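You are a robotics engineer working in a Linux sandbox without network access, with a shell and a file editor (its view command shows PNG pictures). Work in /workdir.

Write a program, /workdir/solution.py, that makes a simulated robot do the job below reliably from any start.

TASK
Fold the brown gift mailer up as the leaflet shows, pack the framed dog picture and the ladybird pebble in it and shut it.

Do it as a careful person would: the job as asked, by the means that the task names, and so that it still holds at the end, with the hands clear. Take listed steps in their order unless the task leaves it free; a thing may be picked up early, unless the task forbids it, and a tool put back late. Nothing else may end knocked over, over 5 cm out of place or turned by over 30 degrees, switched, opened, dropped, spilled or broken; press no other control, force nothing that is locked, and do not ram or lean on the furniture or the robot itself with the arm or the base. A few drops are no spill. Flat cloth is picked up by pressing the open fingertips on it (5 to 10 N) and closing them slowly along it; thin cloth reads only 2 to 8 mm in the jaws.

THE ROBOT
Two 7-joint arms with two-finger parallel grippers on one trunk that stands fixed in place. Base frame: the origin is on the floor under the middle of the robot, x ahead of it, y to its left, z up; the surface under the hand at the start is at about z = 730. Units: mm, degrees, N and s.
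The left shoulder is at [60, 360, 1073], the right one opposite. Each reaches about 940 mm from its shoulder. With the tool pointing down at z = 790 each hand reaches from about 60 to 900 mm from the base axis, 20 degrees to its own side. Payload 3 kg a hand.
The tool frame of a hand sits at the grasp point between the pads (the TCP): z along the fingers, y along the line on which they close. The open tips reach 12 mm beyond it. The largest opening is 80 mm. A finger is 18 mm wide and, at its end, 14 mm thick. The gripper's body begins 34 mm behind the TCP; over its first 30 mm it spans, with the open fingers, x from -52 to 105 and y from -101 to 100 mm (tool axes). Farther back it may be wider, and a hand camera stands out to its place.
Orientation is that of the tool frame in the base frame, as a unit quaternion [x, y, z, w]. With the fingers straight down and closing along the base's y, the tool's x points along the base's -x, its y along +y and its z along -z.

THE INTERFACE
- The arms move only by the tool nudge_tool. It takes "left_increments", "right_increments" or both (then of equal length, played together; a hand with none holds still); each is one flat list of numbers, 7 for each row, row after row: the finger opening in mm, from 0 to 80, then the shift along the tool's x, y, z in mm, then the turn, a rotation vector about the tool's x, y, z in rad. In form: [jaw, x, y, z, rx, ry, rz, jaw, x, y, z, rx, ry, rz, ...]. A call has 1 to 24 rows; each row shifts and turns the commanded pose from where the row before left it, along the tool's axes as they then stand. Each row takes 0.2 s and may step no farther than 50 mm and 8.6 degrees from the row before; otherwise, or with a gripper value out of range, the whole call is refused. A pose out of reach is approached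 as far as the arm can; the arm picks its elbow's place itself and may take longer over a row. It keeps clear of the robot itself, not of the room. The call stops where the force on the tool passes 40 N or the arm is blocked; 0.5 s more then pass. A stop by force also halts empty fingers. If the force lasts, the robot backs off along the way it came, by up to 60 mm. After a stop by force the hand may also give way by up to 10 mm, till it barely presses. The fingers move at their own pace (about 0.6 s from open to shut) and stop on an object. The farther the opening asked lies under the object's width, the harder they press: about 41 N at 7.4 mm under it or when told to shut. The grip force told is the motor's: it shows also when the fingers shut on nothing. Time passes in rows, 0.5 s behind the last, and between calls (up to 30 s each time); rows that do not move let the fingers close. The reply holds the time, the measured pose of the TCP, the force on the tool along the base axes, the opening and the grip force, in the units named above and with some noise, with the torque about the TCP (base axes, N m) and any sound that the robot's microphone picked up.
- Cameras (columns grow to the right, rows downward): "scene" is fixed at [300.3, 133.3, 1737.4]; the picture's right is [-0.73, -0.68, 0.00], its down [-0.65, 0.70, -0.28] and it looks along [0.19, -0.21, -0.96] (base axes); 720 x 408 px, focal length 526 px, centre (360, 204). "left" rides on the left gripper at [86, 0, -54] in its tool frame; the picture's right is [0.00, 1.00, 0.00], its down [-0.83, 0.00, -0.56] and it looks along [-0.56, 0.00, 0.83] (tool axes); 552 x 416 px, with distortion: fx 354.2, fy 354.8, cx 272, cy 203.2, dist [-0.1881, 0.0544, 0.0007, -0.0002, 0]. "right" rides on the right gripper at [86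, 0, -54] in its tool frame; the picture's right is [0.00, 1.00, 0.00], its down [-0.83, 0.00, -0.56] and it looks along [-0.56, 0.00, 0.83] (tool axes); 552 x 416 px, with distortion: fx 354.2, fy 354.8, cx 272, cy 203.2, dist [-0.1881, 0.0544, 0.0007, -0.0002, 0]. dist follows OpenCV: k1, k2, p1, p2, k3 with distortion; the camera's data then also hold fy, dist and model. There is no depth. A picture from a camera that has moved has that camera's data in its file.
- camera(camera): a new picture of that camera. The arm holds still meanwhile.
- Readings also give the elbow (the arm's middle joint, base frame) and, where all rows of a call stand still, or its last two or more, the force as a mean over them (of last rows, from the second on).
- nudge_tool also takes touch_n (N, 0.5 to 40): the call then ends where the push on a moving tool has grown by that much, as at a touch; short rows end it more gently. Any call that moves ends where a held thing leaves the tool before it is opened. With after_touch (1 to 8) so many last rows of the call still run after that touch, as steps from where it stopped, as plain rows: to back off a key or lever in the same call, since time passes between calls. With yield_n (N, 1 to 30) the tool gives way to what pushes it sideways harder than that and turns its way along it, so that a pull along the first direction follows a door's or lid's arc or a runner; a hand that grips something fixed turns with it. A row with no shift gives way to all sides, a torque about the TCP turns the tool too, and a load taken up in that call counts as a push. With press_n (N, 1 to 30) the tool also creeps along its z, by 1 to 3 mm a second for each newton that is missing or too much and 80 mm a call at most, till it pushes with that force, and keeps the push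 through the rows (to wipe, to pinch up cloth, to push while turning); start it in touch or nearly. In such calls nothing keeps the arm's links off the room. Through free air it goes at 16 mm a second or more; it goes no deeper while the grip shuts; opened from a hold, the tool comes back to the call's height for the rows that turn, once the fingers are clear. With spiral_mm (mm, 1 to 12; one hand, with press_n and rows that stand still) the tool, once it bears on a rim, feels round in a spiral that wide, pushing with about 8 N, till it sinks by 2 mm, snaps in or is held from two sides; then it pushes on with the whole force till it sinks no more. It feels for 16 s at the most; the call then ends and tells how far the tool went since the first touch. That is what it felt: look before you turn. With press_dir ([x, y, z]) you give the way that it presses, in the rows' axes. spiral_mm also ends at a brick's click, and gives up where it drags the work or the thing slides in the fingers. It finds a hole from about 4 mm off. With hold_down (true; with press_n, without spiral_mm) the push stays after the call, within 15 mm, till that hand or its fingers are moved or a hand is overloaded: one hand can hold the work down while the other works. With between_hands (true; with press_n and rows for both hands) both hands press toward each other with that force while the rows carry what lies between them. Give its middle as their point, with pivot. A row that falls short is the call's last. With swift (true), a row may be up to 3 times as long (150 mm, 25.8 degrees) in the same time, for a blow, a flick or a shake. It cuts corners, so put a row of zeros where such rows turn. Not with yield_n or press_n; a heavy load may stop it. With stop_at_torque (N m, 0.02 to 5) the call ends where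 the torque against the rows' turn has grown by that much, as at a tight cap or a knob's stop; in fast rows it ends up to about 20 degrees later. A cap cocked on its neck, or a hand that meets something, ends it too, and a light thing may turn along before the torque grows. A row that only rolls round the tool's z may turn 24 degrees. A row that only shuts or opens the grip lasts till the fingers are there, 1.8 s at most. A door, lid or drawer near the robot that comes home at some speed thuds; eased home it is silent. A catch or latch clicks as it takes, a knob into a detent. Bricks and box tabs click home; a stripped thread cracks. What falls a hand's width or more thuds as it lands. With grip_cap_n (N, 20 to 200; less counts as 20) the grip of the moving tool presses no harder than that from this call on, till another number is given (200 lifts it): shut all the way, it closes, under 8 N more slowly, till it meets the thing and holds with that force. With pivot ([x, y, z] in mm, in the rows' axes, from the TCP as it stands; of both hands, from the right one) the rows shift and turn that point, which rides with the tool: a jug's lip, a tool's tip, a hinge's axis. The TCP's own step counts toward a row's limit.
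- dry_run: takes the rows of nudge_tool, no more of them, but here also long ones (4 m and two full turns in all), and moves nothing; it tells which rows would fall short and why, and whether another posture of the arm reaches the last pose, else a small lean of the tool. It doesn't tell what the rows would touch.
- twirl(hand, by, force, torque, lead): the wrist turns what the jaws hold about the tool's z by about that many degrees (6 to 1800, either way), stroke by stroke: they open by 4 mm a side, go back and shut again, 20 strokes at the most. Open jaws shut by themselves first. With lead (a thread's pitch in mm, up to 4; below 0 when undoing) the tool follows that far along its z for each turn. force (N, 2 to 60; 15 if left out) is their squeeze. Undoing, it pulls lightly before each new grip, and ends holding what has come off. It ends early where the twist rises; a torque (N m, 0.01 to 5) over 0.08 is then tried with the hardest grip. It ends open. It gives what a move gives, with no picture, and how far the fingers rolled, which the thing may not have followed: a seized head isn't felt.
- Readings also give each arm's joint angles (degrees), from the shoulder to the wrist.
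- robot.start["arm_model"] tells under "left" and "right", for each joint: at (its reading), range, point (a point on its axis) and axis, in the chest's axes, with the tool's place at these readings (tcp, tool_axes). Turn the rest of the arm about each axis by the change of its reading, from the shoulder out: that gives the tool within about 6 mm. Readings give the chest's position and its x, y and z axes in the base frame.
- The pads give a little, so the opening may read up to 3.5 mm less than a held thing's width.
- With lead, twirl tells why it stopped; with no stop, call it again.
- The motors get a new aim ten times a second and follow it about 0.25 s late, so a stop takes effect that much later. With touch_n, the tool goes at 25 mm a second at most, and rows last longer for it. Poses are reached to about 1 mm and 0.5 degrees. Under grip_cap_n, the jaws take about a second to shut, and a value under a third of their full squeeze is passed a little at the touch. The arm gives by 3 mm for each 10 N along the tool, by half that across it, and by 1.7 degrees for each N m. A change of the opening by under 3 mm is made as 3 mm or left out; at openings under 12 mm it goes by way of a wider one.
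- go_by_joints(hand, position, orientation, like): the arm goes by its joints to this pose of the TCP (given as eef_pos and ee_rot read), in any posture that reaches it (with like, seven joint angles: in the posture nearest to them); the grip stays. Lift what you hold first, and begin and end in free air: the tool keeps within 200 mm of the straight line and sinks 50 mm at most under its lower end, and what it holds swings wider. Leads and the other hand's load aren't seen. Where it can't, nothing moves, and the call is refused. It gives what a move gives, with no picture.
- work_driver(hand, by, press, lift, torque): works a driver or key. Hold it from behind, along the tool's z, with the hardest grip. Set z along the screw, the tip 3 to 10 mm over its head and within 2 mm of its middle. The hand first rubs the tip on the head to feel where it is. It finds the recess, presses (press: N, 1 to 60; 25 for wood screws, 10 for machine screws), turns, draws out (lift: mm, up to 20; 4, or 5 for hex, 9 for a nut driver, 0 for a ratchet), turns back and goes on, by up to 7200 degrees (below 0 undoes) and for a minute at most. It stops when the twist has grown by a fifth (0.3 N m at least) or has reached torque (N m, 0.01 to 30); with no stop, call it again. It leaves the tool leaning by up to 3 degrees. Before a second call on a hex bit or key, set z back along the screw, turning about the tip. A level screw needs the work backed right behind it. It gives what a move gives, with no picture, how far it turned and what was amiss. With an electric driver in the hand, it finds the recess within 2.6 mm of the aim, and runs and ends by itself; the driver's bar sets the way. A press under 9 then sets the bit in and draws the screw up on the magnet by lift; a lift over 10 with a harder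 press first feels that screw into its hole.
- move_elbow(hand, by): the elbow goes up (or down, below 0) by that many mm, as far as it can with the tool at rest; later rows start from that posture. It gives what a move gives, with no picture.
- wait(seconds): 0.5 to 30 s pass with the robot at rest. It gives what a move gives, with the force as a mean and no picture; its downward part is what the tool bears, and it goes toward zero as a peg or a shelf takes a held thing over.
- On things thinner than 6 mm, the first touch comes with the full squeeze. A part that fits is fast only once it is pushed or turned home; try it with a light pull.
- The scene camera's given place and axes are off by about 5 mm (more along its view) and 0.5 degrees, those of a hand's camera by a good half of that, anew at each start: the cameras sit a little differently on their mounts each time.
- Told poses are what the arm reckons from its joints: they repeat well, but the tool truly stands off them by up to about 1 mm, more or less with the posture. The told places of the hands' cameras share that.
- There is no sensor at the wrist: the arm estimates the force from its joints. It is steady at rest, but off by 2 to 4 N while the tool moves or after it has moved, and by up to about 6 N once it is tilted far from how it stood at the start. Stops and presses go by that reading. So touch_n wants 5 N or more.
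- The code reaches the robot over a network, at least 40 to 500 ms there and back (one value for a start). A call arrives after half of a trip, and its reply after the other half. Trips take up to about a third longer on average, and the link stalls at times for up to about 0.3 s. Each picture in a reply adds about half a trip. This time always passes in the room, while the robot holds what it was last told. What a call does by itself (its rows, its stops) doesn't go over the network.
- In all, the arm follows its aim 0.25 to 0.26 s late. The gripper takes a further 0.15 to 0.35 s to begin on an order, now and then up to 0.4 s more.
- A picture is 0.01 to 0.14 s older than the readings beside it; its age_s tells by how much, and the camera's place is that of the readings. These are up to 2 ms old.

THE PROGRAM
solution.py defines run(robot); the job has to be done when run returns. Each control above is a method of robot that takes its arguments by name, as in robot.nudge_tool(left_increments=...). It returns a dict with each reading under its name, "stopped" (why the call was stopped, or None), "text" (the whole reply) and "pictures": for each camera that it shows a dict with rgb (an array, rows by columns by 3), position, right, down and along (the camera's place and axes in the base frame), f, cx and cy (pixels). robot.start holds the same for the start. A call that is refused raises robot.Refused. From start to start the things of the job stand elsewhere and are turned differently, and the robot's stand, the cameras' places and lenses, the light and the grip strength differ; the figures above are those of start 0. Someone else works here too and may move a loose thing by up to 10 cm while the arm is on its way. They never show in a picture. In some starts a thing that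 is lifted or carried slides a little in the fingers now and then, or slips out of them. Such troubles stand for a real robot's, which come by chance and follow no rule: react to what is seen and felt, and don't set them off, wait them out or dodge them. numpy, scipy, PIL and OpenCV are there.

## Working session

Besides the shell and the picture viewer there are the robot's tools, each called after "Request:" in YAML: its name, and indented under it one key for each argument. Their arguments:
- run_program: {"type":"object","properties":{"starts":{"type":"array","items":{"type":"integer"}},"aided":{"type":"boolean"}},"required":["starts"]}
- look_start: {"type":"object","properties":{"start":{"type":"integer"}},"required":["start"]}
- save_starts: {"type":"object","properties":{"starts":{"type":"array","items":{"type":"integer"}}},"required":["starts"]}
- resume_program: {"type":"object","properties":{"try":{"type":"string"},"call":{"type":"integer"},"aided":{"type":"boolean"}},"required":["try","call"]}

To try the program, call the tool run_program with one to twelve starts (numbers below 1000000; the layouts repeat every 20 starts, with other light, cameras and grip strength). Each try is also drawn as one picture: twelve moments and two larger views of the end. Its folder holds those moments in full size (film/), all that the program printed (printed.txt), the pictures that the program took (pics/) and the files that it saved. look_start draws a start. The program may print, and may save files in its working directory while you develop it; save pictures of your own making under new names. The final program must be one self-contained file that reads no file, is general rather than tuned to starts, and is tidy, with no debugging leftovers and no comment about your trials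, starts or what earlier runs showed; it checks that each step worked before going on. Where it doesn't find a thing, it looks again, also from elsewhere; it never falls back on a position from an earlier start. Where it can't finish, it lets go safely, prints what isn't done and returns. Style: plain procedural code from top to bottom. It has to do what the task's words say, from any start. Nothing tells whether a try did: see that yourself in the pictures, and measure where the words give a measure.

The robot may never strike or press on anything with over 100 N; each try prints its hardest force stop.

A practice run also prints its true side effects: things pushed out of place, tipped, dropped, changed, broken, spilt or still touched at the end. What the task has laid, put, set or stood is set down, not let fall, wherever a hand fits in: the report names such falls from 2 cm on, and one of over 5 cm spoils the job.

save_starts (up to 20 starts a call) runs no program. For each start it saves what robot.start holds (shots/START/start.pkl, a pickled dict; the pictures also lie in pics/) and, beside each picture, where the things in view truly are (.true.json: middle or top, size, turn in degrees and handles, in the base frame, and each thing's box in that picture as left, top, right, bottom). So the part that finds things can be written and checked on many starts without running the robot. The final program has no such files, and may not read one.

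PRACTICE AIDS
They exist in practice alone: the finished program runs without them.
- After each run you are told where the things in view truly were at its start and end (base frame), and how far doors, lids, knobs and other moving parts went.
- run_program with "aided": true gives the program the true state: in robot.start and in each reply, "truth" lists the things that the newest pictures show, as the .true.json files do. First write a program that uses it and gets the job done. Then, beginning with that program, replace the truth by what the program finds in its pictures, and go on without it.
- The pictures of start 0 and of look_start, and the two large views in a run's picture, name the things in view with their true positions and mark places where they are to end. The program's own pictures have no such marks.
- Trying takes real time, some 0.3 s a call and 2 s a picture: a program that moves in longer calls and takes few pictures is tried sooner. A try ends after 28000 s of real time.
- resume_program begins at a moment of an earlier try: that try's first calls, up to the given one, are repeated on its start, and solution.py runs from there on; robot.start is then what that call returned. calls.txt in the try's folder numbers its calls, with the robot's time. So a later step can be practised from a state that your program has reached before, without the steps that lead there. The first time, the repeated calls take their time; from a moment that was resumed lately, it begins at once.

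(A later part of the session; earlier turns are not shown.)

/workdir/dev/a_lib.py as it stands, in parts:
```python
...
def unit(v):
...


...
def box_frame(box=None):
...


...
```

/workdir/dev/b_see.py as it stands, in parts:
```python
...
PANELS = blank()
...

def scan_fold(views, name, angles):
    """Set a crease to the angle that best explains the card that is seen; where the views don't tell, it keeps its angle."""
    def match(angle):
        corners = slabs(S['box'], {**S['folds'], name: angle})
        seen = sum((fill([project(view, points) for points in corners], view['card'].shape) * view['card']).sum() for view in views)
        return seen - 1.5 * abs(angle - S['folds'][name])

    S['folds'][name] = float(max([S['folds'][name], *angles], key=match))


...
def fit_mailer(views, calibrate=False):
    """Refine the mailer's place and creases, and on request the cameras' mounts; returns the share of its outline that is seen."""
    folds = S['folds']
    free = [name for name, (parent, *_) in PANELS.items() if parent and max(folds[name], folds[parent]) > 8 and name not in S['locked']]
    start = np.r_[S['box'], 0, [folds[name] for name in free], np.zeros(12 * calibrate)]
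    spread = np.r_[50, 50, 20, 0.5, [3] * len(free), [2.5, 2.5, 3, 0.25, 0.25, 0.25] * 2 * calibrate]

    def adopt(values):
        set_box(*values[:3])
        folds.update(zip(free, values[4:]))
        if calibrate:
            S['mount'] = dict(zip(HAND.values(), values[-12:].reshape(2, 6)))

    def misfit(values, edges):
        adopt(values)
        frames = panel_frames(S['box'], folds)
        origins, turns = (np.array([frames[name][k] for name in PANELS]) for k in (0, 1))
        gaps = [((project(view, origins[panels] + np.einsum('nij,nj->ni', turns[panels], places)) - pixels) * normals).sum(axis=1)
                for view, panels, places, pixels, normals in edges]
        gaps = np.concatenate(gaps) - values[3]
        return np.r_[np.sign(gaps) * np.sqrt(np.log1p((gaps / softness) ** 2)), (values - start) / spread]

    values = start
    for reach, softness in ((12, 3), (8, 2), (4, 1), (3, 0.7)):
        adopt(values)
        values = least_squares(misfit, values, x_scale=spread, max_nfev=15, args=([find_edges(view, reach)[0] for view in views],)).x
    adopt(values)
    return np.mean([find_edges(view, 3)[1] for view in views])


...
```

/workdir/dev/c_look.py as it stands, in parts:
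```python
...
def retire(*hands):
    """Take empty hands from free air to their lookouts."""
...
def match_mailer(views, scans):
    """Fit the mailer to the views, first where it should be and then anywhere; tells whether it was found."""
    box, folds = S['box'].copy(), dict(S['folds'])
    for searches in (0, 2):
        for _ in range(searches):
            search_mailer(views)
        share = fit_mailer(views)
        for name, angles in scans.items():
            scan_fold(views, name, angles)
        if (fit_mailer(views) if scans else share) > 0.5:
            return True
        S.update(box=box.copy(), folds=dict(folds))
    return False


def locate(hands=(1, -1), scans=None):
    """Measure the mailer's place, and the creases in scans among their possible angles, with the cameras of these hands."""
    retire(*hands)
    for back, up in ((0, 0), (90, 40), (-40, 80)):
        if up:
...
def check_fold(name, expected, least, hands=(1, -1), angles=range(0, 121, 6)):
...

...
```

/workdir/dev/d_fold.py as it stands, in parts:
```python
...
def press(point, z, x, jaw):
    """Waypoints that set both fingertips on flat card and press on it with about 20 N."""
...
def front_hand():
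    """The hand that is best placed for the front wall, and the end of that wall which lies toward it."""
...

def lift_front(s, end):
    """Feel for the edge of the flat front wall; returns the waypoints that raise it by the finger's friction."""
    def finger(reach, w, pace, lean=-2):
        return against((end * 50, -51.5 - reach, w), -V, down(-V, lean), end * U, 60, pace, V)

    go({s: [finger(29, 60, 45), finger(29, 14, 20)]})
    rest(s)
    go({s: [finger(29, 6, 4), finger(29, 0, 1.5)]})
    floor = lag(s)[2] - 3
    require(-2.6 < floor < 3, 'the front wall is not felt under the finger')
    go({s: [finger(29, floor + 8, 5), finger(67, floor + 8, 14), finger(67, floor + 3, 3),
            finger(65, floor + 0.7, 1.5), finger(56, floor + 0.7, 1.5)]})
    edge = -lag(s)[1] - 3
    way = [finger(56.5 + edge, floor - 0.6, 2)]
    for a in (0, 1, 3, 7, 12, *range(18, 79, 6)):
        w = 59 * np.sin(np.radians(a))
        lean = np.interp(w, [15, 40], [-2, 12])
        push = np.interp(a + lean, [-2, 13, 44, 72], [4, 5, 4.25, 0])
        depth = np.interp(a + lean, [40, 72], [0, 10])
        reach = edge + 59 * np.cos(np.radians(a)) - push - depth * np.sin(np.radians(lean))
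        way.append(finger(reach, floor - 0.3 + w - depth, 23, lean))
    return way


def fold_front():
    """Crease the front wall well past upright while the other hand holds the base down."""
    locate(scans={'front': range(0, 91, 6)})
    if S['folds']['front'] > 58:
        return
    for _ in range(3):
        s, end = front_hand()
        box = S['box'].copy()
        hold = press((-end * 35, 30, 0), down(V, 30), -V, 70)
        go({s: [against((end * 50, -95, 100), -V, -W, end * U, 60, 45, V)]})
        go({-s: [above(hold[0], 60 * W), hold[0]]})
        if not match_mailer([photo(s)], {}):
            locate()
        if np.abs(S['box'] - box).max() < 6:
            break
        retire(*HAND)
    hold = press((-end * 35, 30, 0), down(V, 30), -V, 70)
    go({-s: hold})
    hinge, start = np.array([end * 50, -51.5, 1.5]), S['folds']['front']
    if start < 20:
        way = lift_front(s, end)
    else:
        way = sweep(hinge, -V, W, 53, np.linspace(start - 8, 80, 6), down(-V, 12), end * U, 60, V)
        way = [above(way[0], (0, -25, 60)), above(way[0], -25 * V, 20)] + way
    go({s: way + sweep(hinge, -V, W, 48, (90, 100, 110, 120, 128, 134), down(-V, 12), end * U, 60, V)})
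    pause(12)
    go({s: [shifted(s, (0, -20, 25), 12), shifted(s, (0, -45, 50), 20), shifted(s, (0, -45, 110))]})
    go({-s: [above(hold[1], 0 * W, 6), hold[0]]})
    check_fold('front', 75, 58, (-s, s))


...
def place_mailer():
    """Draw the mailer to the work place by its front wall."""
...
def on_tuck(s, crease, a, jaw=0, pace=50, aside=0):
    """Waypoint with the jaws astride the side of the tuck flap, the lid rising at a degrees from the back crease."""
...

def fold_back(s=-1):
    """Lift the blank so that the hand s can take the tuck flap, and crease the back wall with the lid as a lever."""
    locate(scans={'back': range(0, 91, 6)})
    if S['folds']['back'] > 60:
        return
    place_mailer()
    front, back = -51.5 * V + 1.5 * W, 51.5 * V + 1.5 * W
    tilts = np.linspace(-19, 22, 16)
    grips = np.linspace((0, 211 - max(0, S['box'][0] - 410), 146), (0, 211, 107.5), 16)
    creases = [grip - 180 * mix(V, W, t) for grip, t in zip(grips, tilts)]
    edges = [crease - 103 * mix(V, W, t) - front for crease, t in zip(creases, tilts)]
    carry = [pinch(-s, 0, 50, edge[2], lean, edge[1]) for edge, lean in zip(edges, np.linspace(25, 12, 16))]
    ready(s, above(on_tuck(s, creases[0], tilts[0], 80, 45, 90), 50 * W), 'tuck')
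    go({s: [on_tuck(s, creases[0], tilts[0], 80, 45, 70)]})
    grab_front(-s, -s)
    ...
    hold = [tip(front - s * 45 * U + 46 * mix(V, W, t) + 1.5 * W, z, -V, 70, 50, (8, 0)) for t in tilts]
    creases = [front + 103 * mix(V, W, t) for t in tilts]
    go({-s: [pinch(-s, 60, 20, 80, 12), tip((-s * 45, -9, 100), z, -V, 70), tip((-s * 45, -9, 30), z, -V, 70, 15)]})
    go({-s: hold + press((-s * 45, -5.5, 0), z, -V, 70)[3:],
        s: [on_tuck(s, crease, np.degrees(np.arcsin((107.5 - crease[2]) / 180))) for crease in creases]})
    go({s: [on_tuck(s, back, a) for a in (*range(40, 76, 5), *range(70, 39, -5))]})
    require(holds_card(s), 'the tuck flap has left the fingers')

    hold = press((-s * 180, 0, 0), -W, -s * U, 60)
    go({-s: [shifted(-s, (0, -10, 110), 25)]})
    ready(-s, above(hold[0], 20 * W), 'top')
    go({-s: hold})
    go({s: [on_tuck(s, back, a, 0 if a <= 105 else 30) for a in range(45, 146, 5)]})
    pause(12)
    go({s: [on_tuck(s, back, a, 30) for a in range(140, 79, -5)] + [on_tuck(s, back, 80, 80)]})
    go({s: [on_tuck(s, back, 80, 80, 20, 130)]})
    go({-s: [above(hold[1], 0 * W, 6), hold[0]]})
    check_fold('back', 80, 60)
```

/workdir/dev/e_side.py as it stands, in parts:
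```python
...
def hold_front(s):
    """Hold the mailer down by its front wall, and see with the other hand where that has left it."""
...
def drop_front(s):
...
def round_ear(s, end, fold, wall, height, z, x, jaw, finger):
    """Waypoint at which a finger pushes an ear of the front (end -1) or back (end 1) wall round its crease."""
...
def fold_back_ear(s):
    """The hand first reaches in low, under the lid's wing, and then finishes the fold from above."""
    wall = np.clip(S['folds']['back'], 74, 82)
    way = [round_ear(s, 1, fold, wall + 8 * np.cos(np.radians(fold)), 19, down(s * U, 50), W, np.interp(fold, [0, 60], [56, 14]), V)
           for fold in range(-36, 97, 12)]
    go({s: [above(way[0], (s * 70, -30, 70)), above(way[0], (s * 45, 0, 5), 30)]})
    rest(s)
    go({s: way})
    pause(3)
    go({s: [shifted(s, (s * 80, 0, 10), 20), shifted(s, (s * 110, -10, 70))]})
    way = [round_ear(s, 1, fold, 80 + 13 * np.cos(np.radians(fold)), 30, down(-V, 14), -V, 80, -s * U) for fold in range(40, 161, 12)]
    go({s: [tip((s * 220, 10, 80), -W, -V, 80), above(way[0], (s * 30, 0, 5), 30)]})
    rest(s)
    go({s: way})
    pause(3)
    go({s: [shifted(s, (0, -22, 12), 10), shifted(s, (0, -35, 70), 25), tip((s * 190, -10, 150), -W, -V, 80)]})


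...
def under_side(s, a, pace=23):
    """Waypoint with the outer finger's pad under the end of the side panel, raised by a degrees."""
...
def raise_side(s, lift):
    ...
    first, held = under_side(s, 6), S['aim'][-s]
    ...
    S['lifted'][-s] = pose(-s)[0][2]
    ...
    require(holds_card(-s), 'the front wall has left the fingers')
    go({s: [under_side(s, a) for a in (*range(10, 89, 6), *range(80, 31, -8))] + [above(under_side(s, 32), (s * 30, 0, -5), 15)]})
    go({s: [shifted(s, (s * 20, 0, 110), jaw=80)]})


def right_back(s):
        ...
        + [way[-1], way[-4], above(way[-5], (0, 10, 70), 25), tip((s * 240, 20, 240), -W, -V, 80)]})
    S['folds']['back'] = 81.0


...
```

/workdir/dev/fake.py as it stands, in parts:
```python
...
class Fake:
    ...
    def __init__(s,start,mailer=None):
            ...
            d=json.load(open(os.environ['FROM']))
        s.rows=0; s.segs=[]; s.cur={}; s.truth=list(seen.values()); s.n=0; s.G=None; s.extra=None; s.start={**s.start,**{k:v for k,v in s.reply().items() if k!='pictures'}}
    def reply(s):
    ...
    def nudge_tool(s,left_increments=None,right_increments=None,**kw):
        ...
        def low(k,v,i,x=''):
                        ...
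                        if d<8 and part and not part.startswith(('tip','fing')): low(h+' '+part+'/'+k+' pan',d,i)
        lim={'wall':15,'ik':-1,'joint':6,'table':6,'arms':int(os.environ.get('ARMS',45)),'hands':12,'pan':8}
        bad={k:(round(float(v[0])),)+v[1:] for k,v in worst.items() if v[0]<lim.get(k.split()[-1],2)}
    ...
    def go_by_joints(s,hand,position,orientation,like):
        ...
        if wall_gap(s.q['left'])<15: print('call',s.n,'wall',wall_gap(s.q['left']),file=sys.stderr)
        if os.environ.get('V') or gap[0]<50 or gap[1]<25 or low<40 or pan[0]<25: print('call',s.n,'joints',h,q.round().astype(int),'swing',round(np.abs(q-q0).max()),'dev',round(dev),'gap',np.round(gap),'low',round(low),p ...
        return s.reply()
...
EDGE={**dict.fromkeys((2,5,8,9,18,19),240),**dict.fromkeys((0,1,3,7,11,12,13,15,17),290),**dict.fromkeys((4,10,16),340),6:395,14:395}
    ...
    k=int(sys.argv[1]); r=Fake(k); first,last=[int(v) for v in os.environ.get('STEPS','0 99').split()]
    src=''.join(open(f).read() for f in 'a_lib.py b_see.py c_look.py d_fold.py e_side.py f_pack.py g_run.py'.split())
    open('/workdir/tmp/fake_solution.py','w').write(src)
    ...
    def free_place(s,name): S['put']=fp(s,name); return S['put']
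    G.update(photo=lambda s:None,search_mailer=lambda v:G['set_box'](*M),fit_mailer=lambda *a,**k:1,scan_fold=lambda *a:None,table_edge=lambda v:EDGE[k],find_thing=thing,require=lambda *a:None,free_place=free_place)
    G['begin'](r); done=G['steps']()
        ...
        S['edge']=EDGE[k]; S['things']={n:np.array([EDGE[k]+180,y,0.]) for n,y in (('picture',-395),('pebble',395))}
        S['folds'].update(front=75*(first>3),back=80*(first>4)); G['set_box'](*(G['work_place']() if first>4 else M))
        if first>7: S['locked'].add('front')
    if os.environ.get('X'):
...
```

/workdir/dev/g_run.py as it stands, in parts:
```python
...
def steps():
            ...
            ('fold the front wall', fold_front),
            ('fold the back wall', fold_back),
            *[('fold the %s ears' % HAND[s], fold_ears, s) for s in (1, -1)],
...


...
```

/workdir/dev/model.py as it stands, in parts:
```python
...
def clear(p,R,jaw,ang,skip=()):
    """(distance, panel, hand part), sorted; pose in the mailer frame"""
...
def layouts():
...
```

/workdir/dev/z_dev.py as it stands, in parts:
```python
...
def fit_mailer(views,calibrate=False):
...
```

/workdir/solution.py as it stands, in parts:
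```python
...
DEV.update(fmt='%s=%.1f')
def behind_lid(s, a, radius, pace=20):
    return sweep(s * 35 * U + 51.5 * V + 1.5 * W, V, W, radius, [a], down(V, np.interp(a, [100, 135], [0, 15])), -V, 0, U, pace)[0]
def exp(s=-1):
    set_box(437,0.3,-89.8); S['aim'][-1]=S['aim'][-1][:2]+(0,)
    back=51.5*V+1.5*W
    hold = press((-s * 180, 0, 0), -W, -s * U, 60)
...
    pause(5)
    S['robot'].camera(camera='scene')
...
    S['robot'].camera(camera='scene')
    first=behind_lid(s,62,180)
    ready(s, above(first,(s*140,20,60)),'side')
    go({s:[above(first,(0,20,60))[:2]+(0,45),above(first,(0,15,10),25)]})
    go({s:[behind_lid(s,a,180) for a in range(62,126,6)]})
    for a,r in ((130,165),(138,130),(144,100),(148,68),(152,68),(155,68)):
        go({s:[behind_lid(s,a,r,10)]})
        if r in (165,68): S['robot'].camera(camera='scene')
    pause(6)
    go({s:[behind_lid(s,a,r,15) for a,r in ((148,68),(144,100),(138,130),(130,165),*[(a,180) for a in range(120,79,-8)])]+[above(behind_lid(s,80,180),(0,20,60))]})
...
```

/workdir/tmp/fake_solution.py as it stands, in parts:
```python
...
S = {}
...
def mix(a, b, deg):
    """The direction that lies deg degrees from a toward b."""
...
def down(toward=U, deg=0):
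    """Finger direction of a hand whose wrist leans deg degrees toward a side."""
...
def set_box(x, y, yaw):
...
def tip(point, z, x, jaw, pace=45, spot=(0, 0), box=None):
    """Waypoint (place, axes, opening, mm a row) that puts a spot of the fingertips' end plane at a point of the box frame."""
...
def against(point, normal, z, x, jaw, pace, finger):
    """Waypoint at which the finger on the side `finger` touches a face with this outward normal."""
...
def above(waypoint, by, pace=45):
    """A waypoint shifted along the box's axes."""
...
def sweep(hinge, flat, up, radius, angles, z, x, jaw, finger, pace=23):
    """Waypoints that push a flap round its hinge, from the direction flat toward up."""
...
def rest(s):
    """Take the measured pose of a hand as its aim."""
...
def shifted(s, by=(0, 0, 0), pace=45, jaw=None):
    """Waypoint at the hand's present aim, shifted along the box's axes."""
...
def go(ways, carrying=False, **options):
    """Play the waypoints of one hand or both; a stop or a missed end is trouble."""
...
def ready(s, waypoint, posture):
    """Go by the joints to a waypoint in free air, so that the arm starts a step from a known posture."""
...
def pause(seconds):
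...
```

```bash
cd /workdir/dev; cp -r /workdir/dev/old/v1 /workdir/tmp/v1_copy 2>/dev/null; mkdir -p old/v2; cp [a-g]_*.py z_dev.py old/v2/; python3 - <<'EOF'
def rep(f,a,b):
    s=open(f).read(); assert s.count(a)==1,(f,a,s.count(a)); open(f,'w').write(s.replace(a,b))
rep('b_see.py','''def scan_fold(views, name, angles):
    """Set a crease to the angle that best explains the card that is seen; where the views don't tell, it keeps its angle."""''',
'''def scan_fold(views, name, angles):
    """The angle of a crease that best explains the card that is seen; where the views don't tell, its present one."""''')
rep('b_see.py',"    S['folds'][name] = float(max([S['folds'][name], *angles], key=match))","    return float(max([S['folds'][name], *angles], key=match))")
rep('b_see.py',"    free = [name for name, (parent, *_) in PANELS.items() if parent and max(folds[name], folds[parent]) > 8 and name not in S['locked']]",
"    free = [name for name, (parent, *_) in PANELS.items()\n            if parent and max(folds[name], folds[parent]) > 8 and name not in S['locked'] and 'ear' not in name]")
rep('c_look.py','''        share = fit_mailer(views)
        for name, angles in scans.items():
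            scan_fold(views, name, angles)
        if (fit_mailer(views) if scans else share) > 0.5:
            return True
''','''        share = fit_mailer(views)
        for name, angles in scans.items():
            angle, before = scan_fold(views, name, angles), dict(box=S['box'].copy(), folds=dict(S['folds']))
            if abs(angle - S['folds'][name]) > 7:
                S['folds'][name] = angle
                other = fit_mailer(views)
                if other > share + 0.005:
                    share = other
                else:
                    S.update(before)
        if share > 0.5:
            return True
''')
rep('d_fold.py','''def fold_back(s=-1):
    """Lift the blank so that the hand s can take the tuck flap, and crease the back wall with the lid as a lever."""
    locate(scans={'back': range(0, 91, 6)})
    if S['folds']['back'] > 60:
        return
    place_mailer()
''','''def behind_lid(s, a, radius, pace=20):
    """Waypoint with the shut fingers behind the lid, this far from the back crease."""
    return sweep(s * 35 * U + 51.5 * V + 1.5 * W, V, W, radius, [a], down(V, np.interp(a, [100, 135], [0, 15])), -V, 0, U, pace)[0]


def hold_side(s):
    """Hold the mailer down by a flat side panel; returns the waypoints that leave it."""
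    hold = press((s * 180, 0, 0), -W, s * U, 60)
    ready(s, above(hold[0], 20 * W), 'top')
    go({s: hold})
    return [above(hold[1], 0 * W, 6), hold[0]]


def raise_back(s=-1):
    """Lift the blank so that the hand s can take the tuck flap, and raise the back wall with the lid as a lever."""
    locate(scans={'back': range(0, 91, 6)})
    if S['folds']['back'] > 66:
        return
    place_mailer()
''')
rep('d_fold.py','''    hold = press((-s * 180, 0, 0), -W, -s * U, 60)
    go({-s: [shifted(-s, (0, -10, 110), 25)]})
    ready(-s, above(hold[0], 20 * W), 'top')
    go({-s: hold})
    go({s: [on_tuck(s, back, a, 0 if a <= 105 else 30) for a in range(45, 146, 5)]})
    pause(12)
    go({s: [on_tuck(s, back, a, 30) for a in range(140, 79, -5)] + [on_tuck(s, back, 80, 80)]})
    go({s: [on_tuck(s, back, 80, 80, 20, 130)]})
    go({-s: [above(hold[1], 0 * W, 6), hold[0]]})
    check_fold('back', 80, 60)
''','''    go({-s: [shifted(-s, (0, -10, 110), 25)]})
    leave = hold_side(-s)
    go({s: [on_tuck(s, back, a, 0 if a <= 105 else 30) for a in range(45, 141, 5)]})
    pause(5)
    go({s: [on_tuck(s, back, a, 30) for a in range(135, 74, -5)] + [on_tuck(s, back, 75, 80)]})
    go({s: [on_tuck(s, back, 75, 80, 20, 130)]})
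    go({-s: leave})
    check_fold('back', 77, 66)


def crease_back(s=-1):
    """Press the back wall far over, so that it stays upright and its ears lie low."""
    locate()
    place_mailer()
    leave = hold_side(-s)
    path = [(a, 180) for a in np.linspace(S['folds']['back'] - 15, 122, 10)] + [(130, 165), (138, 130), (144, 100), (148, 68)]
    way = [behind_lid(s, a, radius) for a, radius in path]
    ready(s, above(way[0], (s * 140, 10, 70)), 'side')
    go({s: [above(way[0], (0, 10, 70))[:2] + (0, 45), above(way[0], (0, 10, 10), 25)]})
    rest(s)
    go({s: way + [behind_lid(s, 151, 68, 2)]})
    pause(7)
    go({s: way[:1:-1] + [above(way[2], (0, 15, 70)), above(way[2], (s * 160, 15, 80))[:2] + (80, 45)]})
    go({-s: leave})
    check_fold('back', 88, 83)
''')
rep('g_run.py',"            ('fold the back wall', fold_back),","            ('raise the back wall', raise_back),\n            ('crease the back wall', crease_back),")
rep('e_side.py','''    go({s: [under_side(s, a) for a in (*range(10, 89, 6), *range(80, 31, -8))] + [above(under_side(s, 32), (s * 30, 0, -5), 15)]})
''','''    go({s: [under_side(s, a) for a in range(10, 89, 6)]})
    pause(3)
    go({s: [under_side(s, a) for a in range(80, 31, -8)] + [above(under_side(s, 32), (s * 30, 0, -5), 15)]})
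''')
rep('e_side.py','''    wall = np.clip(S['folds']['back'], 74, 82)
    way = [round_ear(s, 1, fold, wall + 8 * np.cos(np.radians(fold)), 19, down(s * U, 50), W, np.interp(fold, [0, 60], [56, 14]), V)
           for fold in range(-36, 97, 12)]''','''    wall = np.clip(S['folds']['back'], 74, 82)
    way = [round_ear(s, 1, fold, wall + 8 * np.cos(np.radians(fold)), 19, down(s * U, 50), mix(W, -V, np.interp(fold, [0, 60], [8, 0])),
                     np.interp(fold, [0, 60], [70, 14]), V) for fold in range(-36, 97, 12)]''')
rep('e_side.py',"    S['folds']['back'] = 81.0","    S['folds']['back'] = 87.0")
rep('fake.py',"scan_fold=lambda *a:None","scan_fold=lambda v,n,a:S['folds'][n]")
rep('fake.py',"back=80*(first>4)); G['set_box'](*(G['work_place']() if first>4 else M))\n        if first>7","back=80*(first>4)); G['set_box'](*(G['work_place']() if first>4 else M))\n        if first>8")
EOF
cat > x1.py <<'EOF'
def exp():
    global ANG
    for s,n in ((1,'R'),(-1,'L')):
        set_box(440,0,-90); S['folds'].update(back=88,front=88)
        ANG=dict(front=88,back=89,lid=4,**{'fear'+n:92,'bear'+n:-12})
        hold_front(-s); ready(s,tip((s*180,-30,136),-W,-V,80),'side')
        fold_back_ear(s); ANG=None
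        drop_front(-s); retire(1,-1)
EOF
X=x1.py STEPS="6 6" python3 fake.py 13 2>&1 | cut -c1-400; STEPS="4 5" V=1 python3 fake.py 13; STEPS="4 5" python3 fake.py 2;  STEPS="4 5" python3 fake.py 6
```

```text
call 2 joints left [  1   1  39 156 -12  20 -39] swing 25 dev 0 gap [245. 255.] low 122 (9.2, 'tuck', 'body')
call 4 ['exp:6', 'hold_front:847'] {'left body/lid pan': (0, 5, ''), 'left body/wingL pan': (0, 5, ''), 'left body/tuck pan': (3, 5, '')} [-7, 30, 44, 153, 16, -9, -76]
call 5 ['exp:6', 'hold_front:848'] {'left body/lid pan': (0, 1, ''), 'left body/wingL pan': (0, 1, ''), 'left body/tuck pan': (3, 1, '')} [-6, 31, 43, 153, 16, -10, -76]
call 7 ['hold_front:851', 'locate:534'] {'left body/lid pan': (1, 1, ''), 'left body/wingL pan': (1, 1, ''), 'left body/tuck pan': (4, 1, '')} [24, -26, -7, 147, 5, 56, -75]
call 9 ['exp:7', 'fold_back_ear:880'] {'left body/lid pan': (1, 1, ''), 'left body/wingL pan': (1, 1, ''), 'left body/tuck pan': (4, 1, '')} [9, 29, 4, 137, 90, 47, 9]
call 10 ['exp:7', 'fold_back_ear:882'] {'right table': (6, 7, ''), 'left body/lid pan': (1, 1, ''), 'left body/wingL pan': (1, 1, ''), 'left body/tuck pan': (4, 1, ''), 'right camera/wingR pan': (7, 4, ''), 'right block/innerR pan': (4, 7, ''), 'right body/bearR pan': (-2, 15, ''), 'right body/wingR pan': (7, 15, '')} [15, 29, 10, 138, 102, 41, 16]
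call 11 ['exp:7', 'fold_back_ear:884'] {'left body/lid pan': (1, 1, ''), 'left body/wingL pan': (1, 1, ''), 'left body/tuck pan': (4, 1, '')} [6, 12, 2, 150, 84, 49, 23]
call 12 ['exp:7', 'fold_back_ear:886'] {'left body/lid pan': (1, 1, ''), 'left body/wingL pan': (1, 1, ''), 'left body/tuck pan': (4, 1, ''), 'right body/wingR pan': (2, 15, '')} [41, 23, -18, 152, -7, -7, 33]
call 13 ['exp:7', 'fold_back_ear:888'] {'left body/lid pan': (1, 1, ''), 'left body/wingL pan': (1, 1, ''), 'left body/tuck pan': (4, 1, ''), 'right body/wingR pan': (-3, 13, ''), 'right body/lid pan': (-2, 13, ''), 'right block/wingR pan': (-12, 11, ''), 'right wrist/lid pan': (-1, 13, ''), 'right wrist/wingR pan': (0, 13, ''), 'right wrist/tuck pan': (3, 13, ''), 'right body/tuck pan': (6, 13, '
call 14 ['exp:7', 'fold_back_ear:890'] {'left body/lid pan': (1, 1, ''), 'left body/wingL pan': (1, 1, ''), 'left body/tuck pan': (4, 1, ''), 'right block/wingR pan': (-12, 2, ''), 'right body/lid pan': (4, 1, ''), 'right body/wingR pan': (4, 1, ''), 'right wrist/lid pan': (5, 1, ''), 'right wrist/wingR pan': (8, 1, ''), 'right wrist/tuck pan': (8, 1, '')} [61, -5, -38, 155, -6, 29, 29]
call 20 joints right [  1   1  39 156 -12  20 -39] swing 27 dev 0 gap [232. 235.] low 122 (9.2, 'tuck', 'body')
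call 22 ['exp:6', 'hold_front:847'] {'right body/lid pan': (0, 5, ''), 'right body/wingR pan': (0, 5, ''), 'right body/tuck pan': (3, 5, '')} [-7, 30, 44, 153, 16, -9, -76]
call 23 ['exp:6', 'hold_front:848'] {'right body/lid pan': (0, 1, ''), 'right body/wingR pan': (0, 1, ''), 'right body/tuck pan': (3, 1, '')} [-6, 31, 43, 153, 16, -10, -76]
call 24 ['hold_front:851', 'locate:534'] {'right body/lid pan': (1, 1, ''), 'right body/wingR pan': (1, 1, ''), 'right body/tuck pan': (4, 1, '')} [24, -26, -7, 147, 5, 56, -75]
call 26 ['exp:7', 'fold_back_ear:880'] {'right body/lid pan': (1, 1, ''), 'right body/wingR pan': (1, 1, ''), 'right body/tuck pan': (4, 1, '')} [9, 29, 4, 137, 90, 47, 9]
call 27 ['exp:7', 'fold_back_ear:882'] {'left table': (6, 7, ''), 'right body/lid pan': (1, 1, ''), 'right body/wingR pan': (1, 1, ''), 'right body/tuck pan': (4, 1, ''), 'left camera/wingL pan': (7, 4, ''), 'left block/innerL pan': (3, 8, ''), 'left body/bearL pan': (-2, 15, ''), 'left body/wingL pan': (7, 15, '')} [14, 29, 10, 138, 102, 41, 16]
call 28 ['exp:7', 'fold_back_ear:884'] {'right body/lid pan': (1, 1, ''), 'right body/wingR pan': (1, 1, ''), 'right body/tuck pan': (4, 1, '')} [6, 12, 2, 150, 84, 49, 23]
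call 29 ['exp:7', 'fold_back_ear:886'] {'right body/lid pan': (1, 1, ''), 'right body/wingR pan': (1, 1, ''), 'right body/tuck pan': (4, 1, ''), 'left body/wingL pan': (2, 15, '')} [41, 23, -18, 152, -7, -7, 33]
call 30 ['exp:7', 'fold_back_ear:888'] {'left body/wingL pan': (-3, 13, ''), 'right body/lid pan': (1, 1, ''), 'right body/wingR pan': (1, 1, ''), 'right body/tuck pan': (4, 1, ''), 'left body/lid pan': (-2, 13, ''), 'left block/wingL pan': (-12, 11, ''), 'left wrist/lid pan': (-1, 13, ''), 'left wrist/wingL pan': (0, 13, ''), 'left wrist/tuck pan': (3, 13, ''), 'left body/tuck pan': (6, 13, '')} 
call 31 ['exp:7', 'fold_back_ear:890'] {'left block/wingL pan': (-12, 2, ''), 'left body/lid pan': (4, 1, ''), 'left body/wingL pan': (4, 1, ''), 'left wrist/lid pan': (5, 1, ''), 'left wrist/wingL pan': (8, 1, ''), 'left wrist/tuck pan': (8, 1, ''), 'right body/lid pan': (1, 1, ''), 'right body/wingR pan': (1, 1, ''), 'right body/tuck pan': (4, 1, '')} [61, -5, -38, 155, -6, 29, 29]
start 13 calls 35 rows 223
start 13 calls 44 rows 296
start 2 calls 51 rows 345
start 6 calls 44 rows 298call 1 joints right [ 22 -26 -11 147   4  57 -80] swing 88 dev 2 gap [246. 250.] low 304 (999,)
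call 2 joints left [ 26 -22  -5 144   7  55 -72] swing 93 dev 11 gap [266. 292.] low 304 (999,)
call 8 joints left [ 24 -26  -7 147   5  56 -75] swing 31 dev 24 gap [204. 224.] low 154 (999,)
call 10 joints left [ -8  63  15  72  67 109 -26] swing 90 dev 43 gap [291. 291.] low 60 (999,)
call 23 joints right [ 22   5   3 153  -1  23 -64] swing 125 dev 8 gap [193. 122.] low 103 (999,)
call 29 joints right [ 24 -26  -7 147   5  56 -75] swing 37 dev 21 gap [315. 289.] low 90 (999,)
call 30 joints left [ 24 -26  -7 147   5  56 -75] swing 60 dev 19 gap [297. 353.] low 167 (999,)
call 33 joints right [ 22   5   3 153  -1  23 -64] swing 34 dev 18 gap [278. 317.] low 110 (999,)
call 35 joints left [ 14  10   5 122  -1  49  19] swing 94 dev 16 gap [266. 247.] low 230 (999,)
call 42 joints right [ 24 -26  -7 147   5  56 -75] swing 37 dev 21 gap [232. 252.] low 90 (999,)
call 43 joints left [ 24 -26  -7 147   5  56 -75] swing 93 dev 10 gap [273. 292.] low 255 (999,)
```

```bash
cd /workdir/dev; cat > /workdir/tmp/c.py <<'EOF'
import os; os.chdir('/workdir/dev'); import sys; sys.path.insert(0,'.')
import model
exec(''.join(open(f).read() for f in 'a_lib.py b_see.py c_look.py d_fold.py e_side.py'.split()))
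set_box(440,0,-90); o,M=box_frame(); s=1
for lean in (14,22):
  print('lean',lean)
  for fold in range(40,161,12):
    p,R,jaw,_=round_ear(s, 1, fold, 80 + 13 * np.cos(np.radians(fold)), 30, down(-V, lean), -V, 80, -s * U)
    c=[x for x in model.clear(M.T@(p-o),M.T@R,jaw,dict(front=88,back=88,lid=4,fearR=92,bearR=fold)) if x[0]<9]
    print(fold,np.round(M.T@(p-o)),[(d,a+'/'+b) for d,a,b in c][:6])
EOF
python3 /workdir/tmp/c.py
```

```text
lean 14
40 [163.  34.  45.] [(-3.6, 'bearR/tip+'), (-2.6, 'bearR/fing+'), (2.7, 'bearR/fing+'), (3.6, 'lid/body'), (3.6, 'wingR/body'), (5.2, 'lid/body')]
52 [158.  29.  46.] [(-1.9, 'bearR/fing+'), (-1.9, 'bearR/tip+'), (3.8, 'bearR/fing+'), (8.1, 'wingR/body'), (8.3, 'lid/body')]
64 [152.  26.  47.] [(-1.8, 'bearR/fing+'), (-0.9, 'bearR/tip+'), (5.2, 'bearR/fing+')]
76 [144.  24.  49.] [(-2.3, 'bearR/fing+'), (-0.4, 'bearR/tip+'), (2.9, 'wingR/block'), (6.7, 'bearR/fing+')]
88 [137.  18.  49.] [(-4.7, 'wingR/block'), (-0.2, 'bearR/tip+'), (0.1, 'bearR/fing+'), (8.7, 'bearR/fing+')]
100 [129.  14.  49.] [(-2.6, 'wingR/block'), (-1.6, 'bearR/tip+'), (2.2, 'bearR/fing+')]
112 [122.  15.  49.] [(-3.1, 'wingR/block'), (-1.6, 'bearR/tip+'), (3.0, 'bearR/fing+')]
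124 [115.  20.  49.] [(-7.5, 'wingR/block'), (-2.8, 'bearR/tip+'), (2.1, 'bearR/fing+')]
136 [108.  26.  48.] [(-11.8, 'wingR/block'), (-3.8, 'bearR/tip+'), (0.2, 'bearR/fing+'), (8.4, 'bearR/fing+')]
148 [103.  32.  47.] [(-9.1, 'wingR/block'), (-5.1, 'bearR/tip+'), (-2.1, 'bearR/fing+'), (5.2, 'wingR/body'), (5.4, 'lid/body'), (6.8, 'bearR/fing+')]
160 [100.  39.  44.] [(-7.6, 'bearR/tip+'), (-3.5, 'bearR/fing+'), (-2.8, 'wingR/block'), (-1.7, 'lid/body'), (-1.5, 'wingR/body'), (-0.0, 'lid/body')]
lean 22
40 [163.  32.  46.] [(-4.2, 'bearR/tip+'), (-1.2, 'bearR/fing+'), (5.1, 'bearR/fing+')]
52 [158.  27.  47.] [(-3.2, 'bearR/tip+'), (-1.3, 'bearR/fing+'), (6.4, 'bearR/fing+')]
64 [152.  24.  48.] [(-2.1, 'bearR/tip+'), (-0.7, 'bearR/fing+'), (7.8, 'bearR/fing+')]
76 [144.  22.  49.] [(-1.2, 'bearR/tip+'), (0.6, 'bearR/fing+'), (2.9, 'wingR/block')]
88 [137.  16.  49.] [(-0.3, 'bearR/tip+'), (2.2, 'bearR/fing+'), (2.2, 'wingR/block')]
100 [129.  13.  48.] [(-1.5, 'bearR/tip+'), (3.4, 'bearR/fing+'), (5.4, 'wingR/block'), (7.6, 'fearR/fing+'), (8.0, 'fearR/tip+')]
112 [122.  14.  48.] [(-1.1, 'bearR/tip+'), (3.7, 'bearR/fing+'), (5.1, 'wingR/block'), (7.6, 'fearR/fing+'), (8.2, 'fearR/tip+')]
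124 [115.  18.  48.] [(-2.0, 'bearR/tip+'), (0.5, 'wingR/block'), (3.1, 'bearR/fing+')]
136 [108.  24.  47.] [(-4.6, 'wingR/block'), (-3.5, 'bearR/tip+'), (1.3, 'bearR/fing+')]
148 [103.  31.  45.] [(-9.4, 'wingR/block'), (-5.6, 'bearR/tip+'), (-0.9, 'bearR/fing+'), (6.9, 'front/camera'), (7.4, 'bearR/fing+'), (7.6, 'back/tip+')]
160 [100.  38.  43.] [(-12.3, 'wingR/block'), (-6.8, 'bearR/tip+'), (-2.4, 'bearR/fing+'), (0.9, 'back/tip+'), (2.2, 'front/camera'), (3.3, 'fearR/camera')]
```

```bash
cd /workdir/dev; python3 - <<'EOF'
def rep(f,a,b):
    s=open(f).read(); assert s.count(a)==1,(f,a,s.count(a)); open(f,'w').write(s.replace(a,b))
rep('e_side.py','''    way = [round_ear(s, 1, fold, 80 + 13 * np.cos(np.radians(fold)), 30, down(-V, 14), -V, 80, -s * U) for fold in range(40, 161, 12)]''',
'''    way = [round_ear(s, 1, fold, 80 + 13 * np.cos(np.radians(fold)), 30, down(-V, np.interp(fold, [110, 160], [25, 14])), -V, 80, -s * U)
           for fold in range(40, 161, 12)]''')
rep('e_side.py',"np.interp(fold, [0, 60], [8, 0])","np.interp(fold, [-10, 40], [8, 0])")
EOF
sed -i 's/for lean in (14,22):/for lean in (0,):/; s/down(-V, lean)/down(-V, np.interp(fold, [110, 160], [25, 14]))/' /workdir/tmp/c.py; python3 /workdir/tmp/c.py; STEPS="6 7" python3 fake.py 13;  STEPS="6 7" python3 fake.py 6; for k in 12 4 6 11; do STEPS="0 3" V=2 python3 fake.py $k 2>&1 | tail -18 | cut -c1-170 | head -14; done; python3 - <<'EOF'
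import model
for k,L in enumerate(model.layouts()):
    m=L['brown gift mailer']; print(k,[round(v) for v in m['centre'][:2]],round(m['yaw']),end=' | ')
EOF
```

```text
lean 0
40 [163.  31.  46.] [(-4.2, 'bearR/tip+'), (-0.6, 'bearR/fing+'), (6.2, 'bearR/fing+')]
52 [158.  27.  47.] [(-3.2, 'bearR/tip+'), (-0.5, 'bearR/fing+'), (7.6, 'bearR/fing+')]
64 [152.  23.  48.] [(-2.2, 'bearR/tip+'), (0.2, 'bearR/fing+')]
76 [144.  21.  49.] [(-1.2, 'bearR/tip+'), (1.4, 'bearR/fing+'), (3.8, 'wingR/block')]
88 [137.  16.  48.] [(-0.3, 'bearR/tip+'), (2.8, 'bearR/fing+'), (6.0, 'wingR/block')]
100 [129.  13.  48.] [(-1.3, 'bearR/tip+'), (3.7, 'bearR/fing+'), (6.7, 'fearR/fing+'), (7.4, 'fearR/tip+'), (8.9, 'wingR/block')]
112 [122.  13.  47.] [(-1.0, 'bearR/tip+'), (3.9, 'bearR/fing+'), (6.6, 'fearR/fing+'), (7.5, 'fearR/tip+'), (8.1, 'wingR/block')]
124 [115.  18.  48.] [(-2.0, 'bearR/tip+'), (0.4, 'wingR/block'), (3.1, 'bearR/fing+')]
136 [108.  25.  47.] [(-6.9, 'wingR/block'), (-3.3, 'bearR/tip+'), (1.1, 'bearR/fing+')]
148 [103.  32.  46.] [(-12.1, 'wingR/block'), (-5.3, 'bearR/tip+'), (-1.3, 'bearR/fing+'), (7.0, 'bearR/fing+'), (7.5, 'back/tip+'), (7.5, 'wingR/body')]
160 [100.  39.  44.] [(-7.6, 'bearR/tip+'), (-3.5, 'bearR/fing+'), (-2.8, 'wingR/block'), (-1.7, 'lid/body'), (-1.5, 'wingR/body'), (-0.0, 'lid/body')]
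start 13 calls 44 rows 274
start 6 calls 44 rows 274
call 6 ['set_aside:621', 'pick:602'] {} [18, 28, -10, 136, 16, 16, -122]
call 7 ['set_aside:623'] {} [29, 27, -22, 148, 56, 12, -47]
call 8 ['set_aside:625'] {} [50, 12, -49, 155, 27, 19, -25]
call 9 joints right [ 22 -27 -11 148   3  57 -80] swing 56 dev 49 gap [332. 406.] low 85 (999,)
call 10 ['set_aside:627', 'retire:507'] {} [22, -27, -11, 148, 3, 57, -80]
call 11 ['set_aside:621', 'pick:592'] {} [26, 15, -14, 142, 10, 23, -77]
call 12 ['set_aside:621', 'pick:598'] {} [24, 23, -11, 141, 14, 17, -81]
call 13 ['set_aside:621', 'pick:600'] {} [21, 29, -8, 139, 17, 13, -83]
call 14 ['set_aside:621', 'pick:602'] {} [22, 27, -9, 140, 16, 14, -82]
call 15 ['set_aside:623'] {} [21, 27, -17, 147, 45, 10, -39]
call 16 ['set_aside:625'] {} [39, 11, -40, 153, 22, 19, -21]
call 17 joints left [ 26 -22  -4 144   7  55 -71] swing 51 dev 43 gap [297. 363.] low 85 (999,)
call 18 ['set_aside:627', 'retire:507'] {} [26, -22, -4, 144, 7, 55, -71]
call 19 ['locate:534', 'retire:507'] {} [26, -22, -4, 144, 7, 55, -71] [22, -27, -11, 148, 3, 57, -80]
call 15 ['set_aside:623'] {} [28, 32, -24, 138, 46, 18, -38]
call 16 ['set_aside:625'] {} [41, 19, -40, 143, 30, 25, -26]
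call 17 joints left [ 20 -12 -12 134   6  57 -85] swing 59 dev 38 gap [281. 363.] low 85 (999,)
call 18 ['set_aside:627', 'retire:507'] {} [20, -12, -12, 134, 6, 57, -85]
call 19 ['locate:534', 'retire:507'] {} [20, -12, -12, 134, 6, 57, -85] [25, -8, -5, 130, 8, 56, -75]
call 20 ['fold_front:680'] {} [43, 20, 8, 131, -6, 29, -23]
call 21 ['fold_front:681'] {} [28, 38, -5, 98, 9, 74, 8]
call 22 ['fold_front:688'] {'arms': (26, 4, '')} [28, 49, -4, 95, 10, 67, 7]
call 23 ['fold_front:691', 'lift_front:652'] {'arms': (12, 1, '')} [43, 33, 7, 127, -6, 22, -25]
call 24 ['fold_front:691', 'lift_front:654'] {'arms': (24, 1, '')} [43, 35, 7, 126, -6, 21, -25]
call 25 ['fold_front:691', 'lift_front:657'] {'arms': (27, 1, '')} [45, 34, 7, 128, -6, 19, -22]
call 26 ['fold_front:695'] {'arms': (23, 24, '')} [56, 33, -9, 125, -18, 16, -14]
call 27 ['fold_front:697'] {'arms': (27, 1, '')} [60, 15, -9, 132, -18, 28, -13]
call 28 ['fold_front:698'] {} [28, 38, -5, 98, 9, 74, 8]
call 15 ['set_aside:623'] {} [25, 36, -24, 129, 39, 22, -31]
call 16 ['set_aside:625'] {} [33, 25, -34, 133, 28, 30, -24]
call 17 joints left [ 25  -9  -5 131   8  55 -75] swing 51 dev 36 gap [282. 363.] low 85 (999,)
call 18 ['set_aside:627', 'retire:507'] {} [25, -9, -5, 131, 8, 55, -75]
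call 19 ['locate:534', 'retire:507'] {} [25, -9, -5, 131, 8, 55, -75] [21, -13, -12, 135, 6, 57, -85]
call 20 ['fold_front:680'] {} [41, 16, 9, 137, -5, 27, -25]
call 21 ['fold_front:681'] {} [30, 39, -3, 95, 10, 75, 11]
call 22 ['fold_front:688'] {} [29, 50, -2, 92, 11, 67, 10]
call 23 ['fold_front:691', 'lift_front:652'] {'arms': (15, 1, '')} [40, 30, 7, 133, -6, 19, -27]
call 24 ['fold_front:691', 'lift_front:654'] {'arms': (24, 1, '')} [41, 32, 7, 132, -6, 17, -27]
call 25 ['fold_front:691', 'lift_front:657'] {'arms': (27, 1, '')} [43, 31, 7, 134, -6, 15, -24]
call 26 ['fold_front:695'] {'arms': (23, 24, '')} [56, 31, -12, 131, -19, 13, -15]
call 27 ['fold_front:697'] {'arms': (27, 1, '')} [61, 12, -12, 138, -19, 26, -13]
call 28 ['fold_front:698'] {} [30, 39, -3, 95, 10, 75, 11]
call 15 ['set_aside:623'] {} [18, 27, -18, 146, 47, 11, -44]
call 16 ['set_aside:625'] {} [36, 12, -41, 152, 24, 20, -27]
call 17 joints left [ 21 -19 -12 140   5  57 -83] swing 56 dev 40 gap [288. 363.] low 85 (999,)
call 18 ['set_aside:627', 'retire:507'] {} [21, -19, -12, 140, 5, 57, -83]
call 19 ['locate:534', 'retire:507'] {} [21, -19, -12, 140, 5, 57, -83] [26, -14, -5, 136, 8, 55, -73]
call 20 ['fold_front:680'] {} [26, 3, -18, 158, 3, 19, -137]
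call 21 ['fold_front:681'] {} [39, 36, 5, 105, 41, 44, 64]
call 22 ['fold_front:688'] {} [38, 48, 7, 100, 43, 38, 59]
call 23 ['fold_front:691', 'lift_front:652'] {} [22, 22, -10, 152, 15, 9, -144]
call 24 ['fold_front:691', 'lift_front:654'] {} [20, 24, -8, 151, 16, 7, -145]
call 25 ['fold_front:691', 'lift_front:657'] {} [16, 24, -6, 154, 16, 4, -148]
call 26 ['fold_front:695'] {'arms': (2, 24, '')} [-6, 24, 20, 149, 26, -1, -156]
call 27 ['fold_front:697'] {'arms': (8, 1, '')} [-19, -3, 31, 158, 32, 17, -160]
call 28 ['fold_front:698'] {} [39, 36, 5, 105, 41, 44, 64]
0 [470, -55] -109 | 1 [444, 26] -148 | 2 [400, 138] -90 | 3 [472, 77] -75 | 4 [530, 83] -101 | 5 [438, 61] -102 | 6 [524, -48] -79 | 7 [434, 53] -102 | 8 [432, 39] -32 | 9 [376, 27] -112 | 10 [505, 12] -129 | 11 [494, 174] -142 | 12 [448, -43] 136 | 13 [452, -41] -94 | 14 [595, 4] -120 | 15 [446, 128] -88 | 16 [462, 6] -97 | 17 [491, 106] -144 | 18 [408, -5] -72 | 19 [431, 110] -65 | 
```

```bash
cd /workdir/dev; python3 - <<'EOF'
def rep(f,a,b,n=1):
    s=open(f).read(); assert s.count(a)==n,(f,a,s.count(a)); open(f,'w').write(s.replace(a,b))
rep('fake.py',"        lim={'wall'","        for k,v in worst.items(): s.worst[k.split()[-1]]=min(s.worst.get(k.split()[-1],(999,)),(round(float(v[0])),k,v[2]))\n        if s.quiet: return s.reply()\n        lim={'wall'")
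rep('fake.py',"        s.rows=0;","        s.worst={}; s.quiet=False; s.rows=0;")
rep('fake.py',"        if os.environ.get('V') or gap[0]<50","        s.worst['jgap']=min(s.worst.get('jgap',(999,)),(round(gap[1]),)); s.worst['jlow']=min(s.worst.get('jlow',(999,)),(round(low),))\n        if s.quiet: pass\n        elif os.environ.get('V') or gap[0]<50")
EOF
cat > ff.py <<'EOF'
"""ff.py [variant.py]: kinematic check of fold_front + place_mailer over layouts"""
import sys,os; os.environ['OMP_NUM_THREADS']='1'
from fake import *
from multiprocessing import Pool
LAY=[(*L['brown gift mailer']['centre'][:2],L['brown gift mailer']['yaw']) for L in model.layouts()]
def one(a):
    k,M=a; r=Fake(13); r.quiet=True
    src=''.join(open(f).read() for f in 'a_lib.py b_see.py c_look.py d_fold.py e_side.py f_pack.py g_run.py'.split()+sys.argv[2:])
    G={}; exec(compile(src,'solution.py','exec'),G); r.G=G; S=G['S']
    G.update(photo=lambda s:None,fit_mailer=lambda *a,**k:1,scan_fold=lambda v,n,a:S['folds'][n],require=lambda *a:None)
    G['begin'](r); G['set_box'](*M); S['edge']=EDGE.get(k,290); out=''
    for f in sys.argv[1].split(','):
        r.worst={}
        try: G[f]()
        except G['Trouble'] as e: out+=' TROUBLE'
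        w=r.worst; out+=' |'+' '.join('%s=%s'%(k,v[0])+(('(%s%s)'%(v[1][0],v[2])) if k in('joint',) or k=='hands' and v[0]<12 else '') for k,v in w.items() if v[0]<dict(arms=45,hands=12,joint=10,wall=20,table=8,ik=0,jgap=25,jlow=40)[k])
    return '%2s %s%s'%(k,np.round(M).astype(int).tolist(),out)
if __name__=='__main__':
    jobs=list(enumerate(LAY))
    if os.environ.get('MORE'): jobs=[('x',(x,y,yaw)) for x,y in ((450,-40),(520,130)) for yaw in range(-170,181,30)]
    with Pool(2) as p:
        for l in p.map(one,jobs): print(l)
EOF
cat > /workdir/tmp/v1.py <<'EOF'
_press=press
def press(point,z,x,jaw):
    if jaw==70 and point[1]==30:
        s,end=front_hand(); M=box_frame()[1]
        d=unit(V+M.T@np.array([0.8,s*1.1,0])); return _press(point,down(d,30),-d,70)
    return _press(point,z,x,jaw)
EOF
time python3 ff.py fold_front,place_mailer; python3 ff.py fold_front /workdir/tmp/v1.py
```

```text
 0 [470, -55, -109] |arms=36 |
 1 [444, 26, -148] | |
 2 [400, 138, -90] |arms=40 |
 3 [472, 77, -75] |arms=36 |
 4 [530, 83, -101] |jgap=22 arms=12 |
 5 [438, 61, -102] |arms=33 |
 6 [524, -48, -79] |jgap=24 arms=15 |
 7 [434, 53, -102] |arms=34 |
 8 [432, 39, -32] |arms=40 |
 9 [376, 27, -112] |arms=38 |
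10 [505, 12, -129] | |
11 [494, 174, -142] |arms=2 |
12 [448, -43, 136] TROUBLE |ik=-36 joint=7(r7) |hands=-8(hLbody-Rbody) jgap=3
13 [452, -41, -94] |arms=37 |
14 [595, 4, -120] |arms=42 |
15 [446, 128, -88] |jgap=20 arms=39 |
16 [462, 6, -97] |arms=33 |
17 [491, 106, -144] |arms=25 |
18 [408, -5, -72] |arms=34 |
19 [431, 110, -65] |arms=36 |
 0 [470, -55, -109] |jgap=23
 1 [444, 26, -148] |
 2 [400, 138, -90] |jgap=13 hands=7(hLcamera-Rbody)
 3 [472, 77, -75] |jgap=21
 4 [530, 83, -101] |jgap=8 arms=41 hands=4(hLcamera-Rbody)
 5 [438, 61, -102] |jgap=7 hands=4(hLcamera-Rbody)
 6 [524, -48, -79] |jgap=8 arms=42 hands=4(hLbody-Rcamera)
 7 [434, 53, -102] |jgap=7 hands=4(hLcamera-Rbody)
 8 [432, 39, -32] |arms=40
 9 [376, 27, -112] |jgap=7 hands=1(hLcamera-Rbody)
10 [505, 12, -129] |
11 [494, 174, -142] |arms=2
12 [448, -43, 136] |jgap=8 hands=0(hLbody-Rcamera)
13 [452, -41, -94] |jgap=15 hands=9(hLbody-Rcamera)
14 [595, 4, -120] |
15 [446, 128, -88] |jgap=14 hands=8(hLcamera-Rbody)
16 [462, 6, -97] |jgap=9 hands=4(hLcamera-Rbody)
17 [491, 106, -144] |arms=25
18 [408, -5, -72] |jgap=7 hands=3(hLbody-Rcamera)
19 [431, 110, -65] |
real	0m9.957s
user	0m17.971s
sys	0m0.105s
```

```bash
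cd /workdir/dev; python3 - <<'EOF'
def rep(f,a,b,n=1):
    s=open(f).read(); assert s.count(a)==n,(f,a,s.count(a)); open(f,'w').write(s.replace(a,b))
rep('d_fold.py','''def lift_front(s, end):''','''def on_base(s, end):
    """Waypoints that hold the base down, the wrist leaning away from the front wall and toward its own side."""
    lean = unit(V + box_frame()[1].T @ (1.0, -0.9 * s, 0))
    return press((end * 42, 24, 0), down(lean, 35), -lean, 70)


def lift_front(s, end):''')
rep('d_fold.py','''        hold = press((-end * 35, 30, 0), down(V, 30), -V, 70)
        go({s: [against((end * 50, -95, 100), -V, -W, end * U, 60, 45, V)]})
''','''        hold = on_base(-s, -end)
        go({s: [against((end * 50, -95, 100), -V, -W, end * U, 60, 45, V)]})
''')
rep('d_fold.py',"    hold = press((-end * 35, 30, 0), down(V, 30), -V, 70)\n","    hold = on_base(-s, -end)\n")
rep('d_fold.py',"shifted(s, (0, -45, 110))]})\n","shifted(s, (end * 50, -45, 130))]})\n    retire(s)\n")
rep('d_fold.py',"check_fold('front', 75, 58, (-s, s))","check_fold('front', 75, 58)")
EOF
python3 ff.py fold_front,place_mailer; MORE=1 python3 ff.py fold_front,place_mailer
```

```text
 0 [470, -55, -109] | |
 1 [444, 26, -148] |hands=5(hLbody-Rbody) |
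 2 [400, 138, -90] | |
 3 [472, 77, -75] | |
 4 [530, 83, -101] | |
 5 [438, 61, -102] | |
 6 [524, -48, -79] | |
 7 [434, 53, -102] | |
 8 [432, 39, -32] |hands=5(hLbody-Rbody) |
 9 [376, 27, -112] | |
10 [505, 12, -129] | |
11 [494, 174, -142] |arms=17 hands=10(hLbody-Rbody) |
12 [448, -43, 136] |hands=11(hLbody-Rcamera) |
13 [452, -41, -94] | |
14 [595, 4, -120] | |
15 [446, 128, -88] | |
16 [462, 6, -97] | |
17 [491, 106, -144] |arms=41 hands=9(hLbody-Rbody) |
18 [408, -5, -72] | |
19 [431, 110, -65] | |
 x [450, -40, -170] |arms=36 hands=-10(hLbody-Rbody) |
 x [450, -40, -140] | |
 x [450, -40, -110] | |
 x [450, -40, -80] | |
 x [450, -40, -50] | |
 x [450, -40, -20] |arms=27 hands=-4(hLbody-Rbody) |
 x [450, -40, 10] |joint=9(r4) |
 x [450, -40, 40] |hands=11(hLcamera-Rbody) |
 x [450, -40, 70] |arms=9 hands=6(hLcamera-Rbody) |
 x [450, -40, 100] |arms=16 hands=7(hLbody-Rcamera) |
 x [450, -40, 130] |hands=9(hLbody-Rcamera) |
 x [450, -40, 160] | |
 x [520, 130, -170] |arms=-16 hands=-10(hLbody-Rbody) |
 x [520, 130, -140] |arms=42 |
 x [520, 130, -110] |arms=33 |
 x [520, 130, -80] | |
 x [520, 130, -50] | |
 x [520, 130, -20] |hands=-4(hLbody-Rbody) |
 x [520, 130, 10] | |
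 x [520, 130, 40] |hands=11(hLcamera-Rbody) |
 x [520, 130, 70] |arms=38 hands=6(hLcamera-Rbody) |
 x [520, 130, 100] |arms=-21 hands=7(hLbody-Rcamera) |
 x [520, 130, 130] |arms=4 hands=9(hLbody-Rcamera) |
 x [520, 130, 160] | |
```

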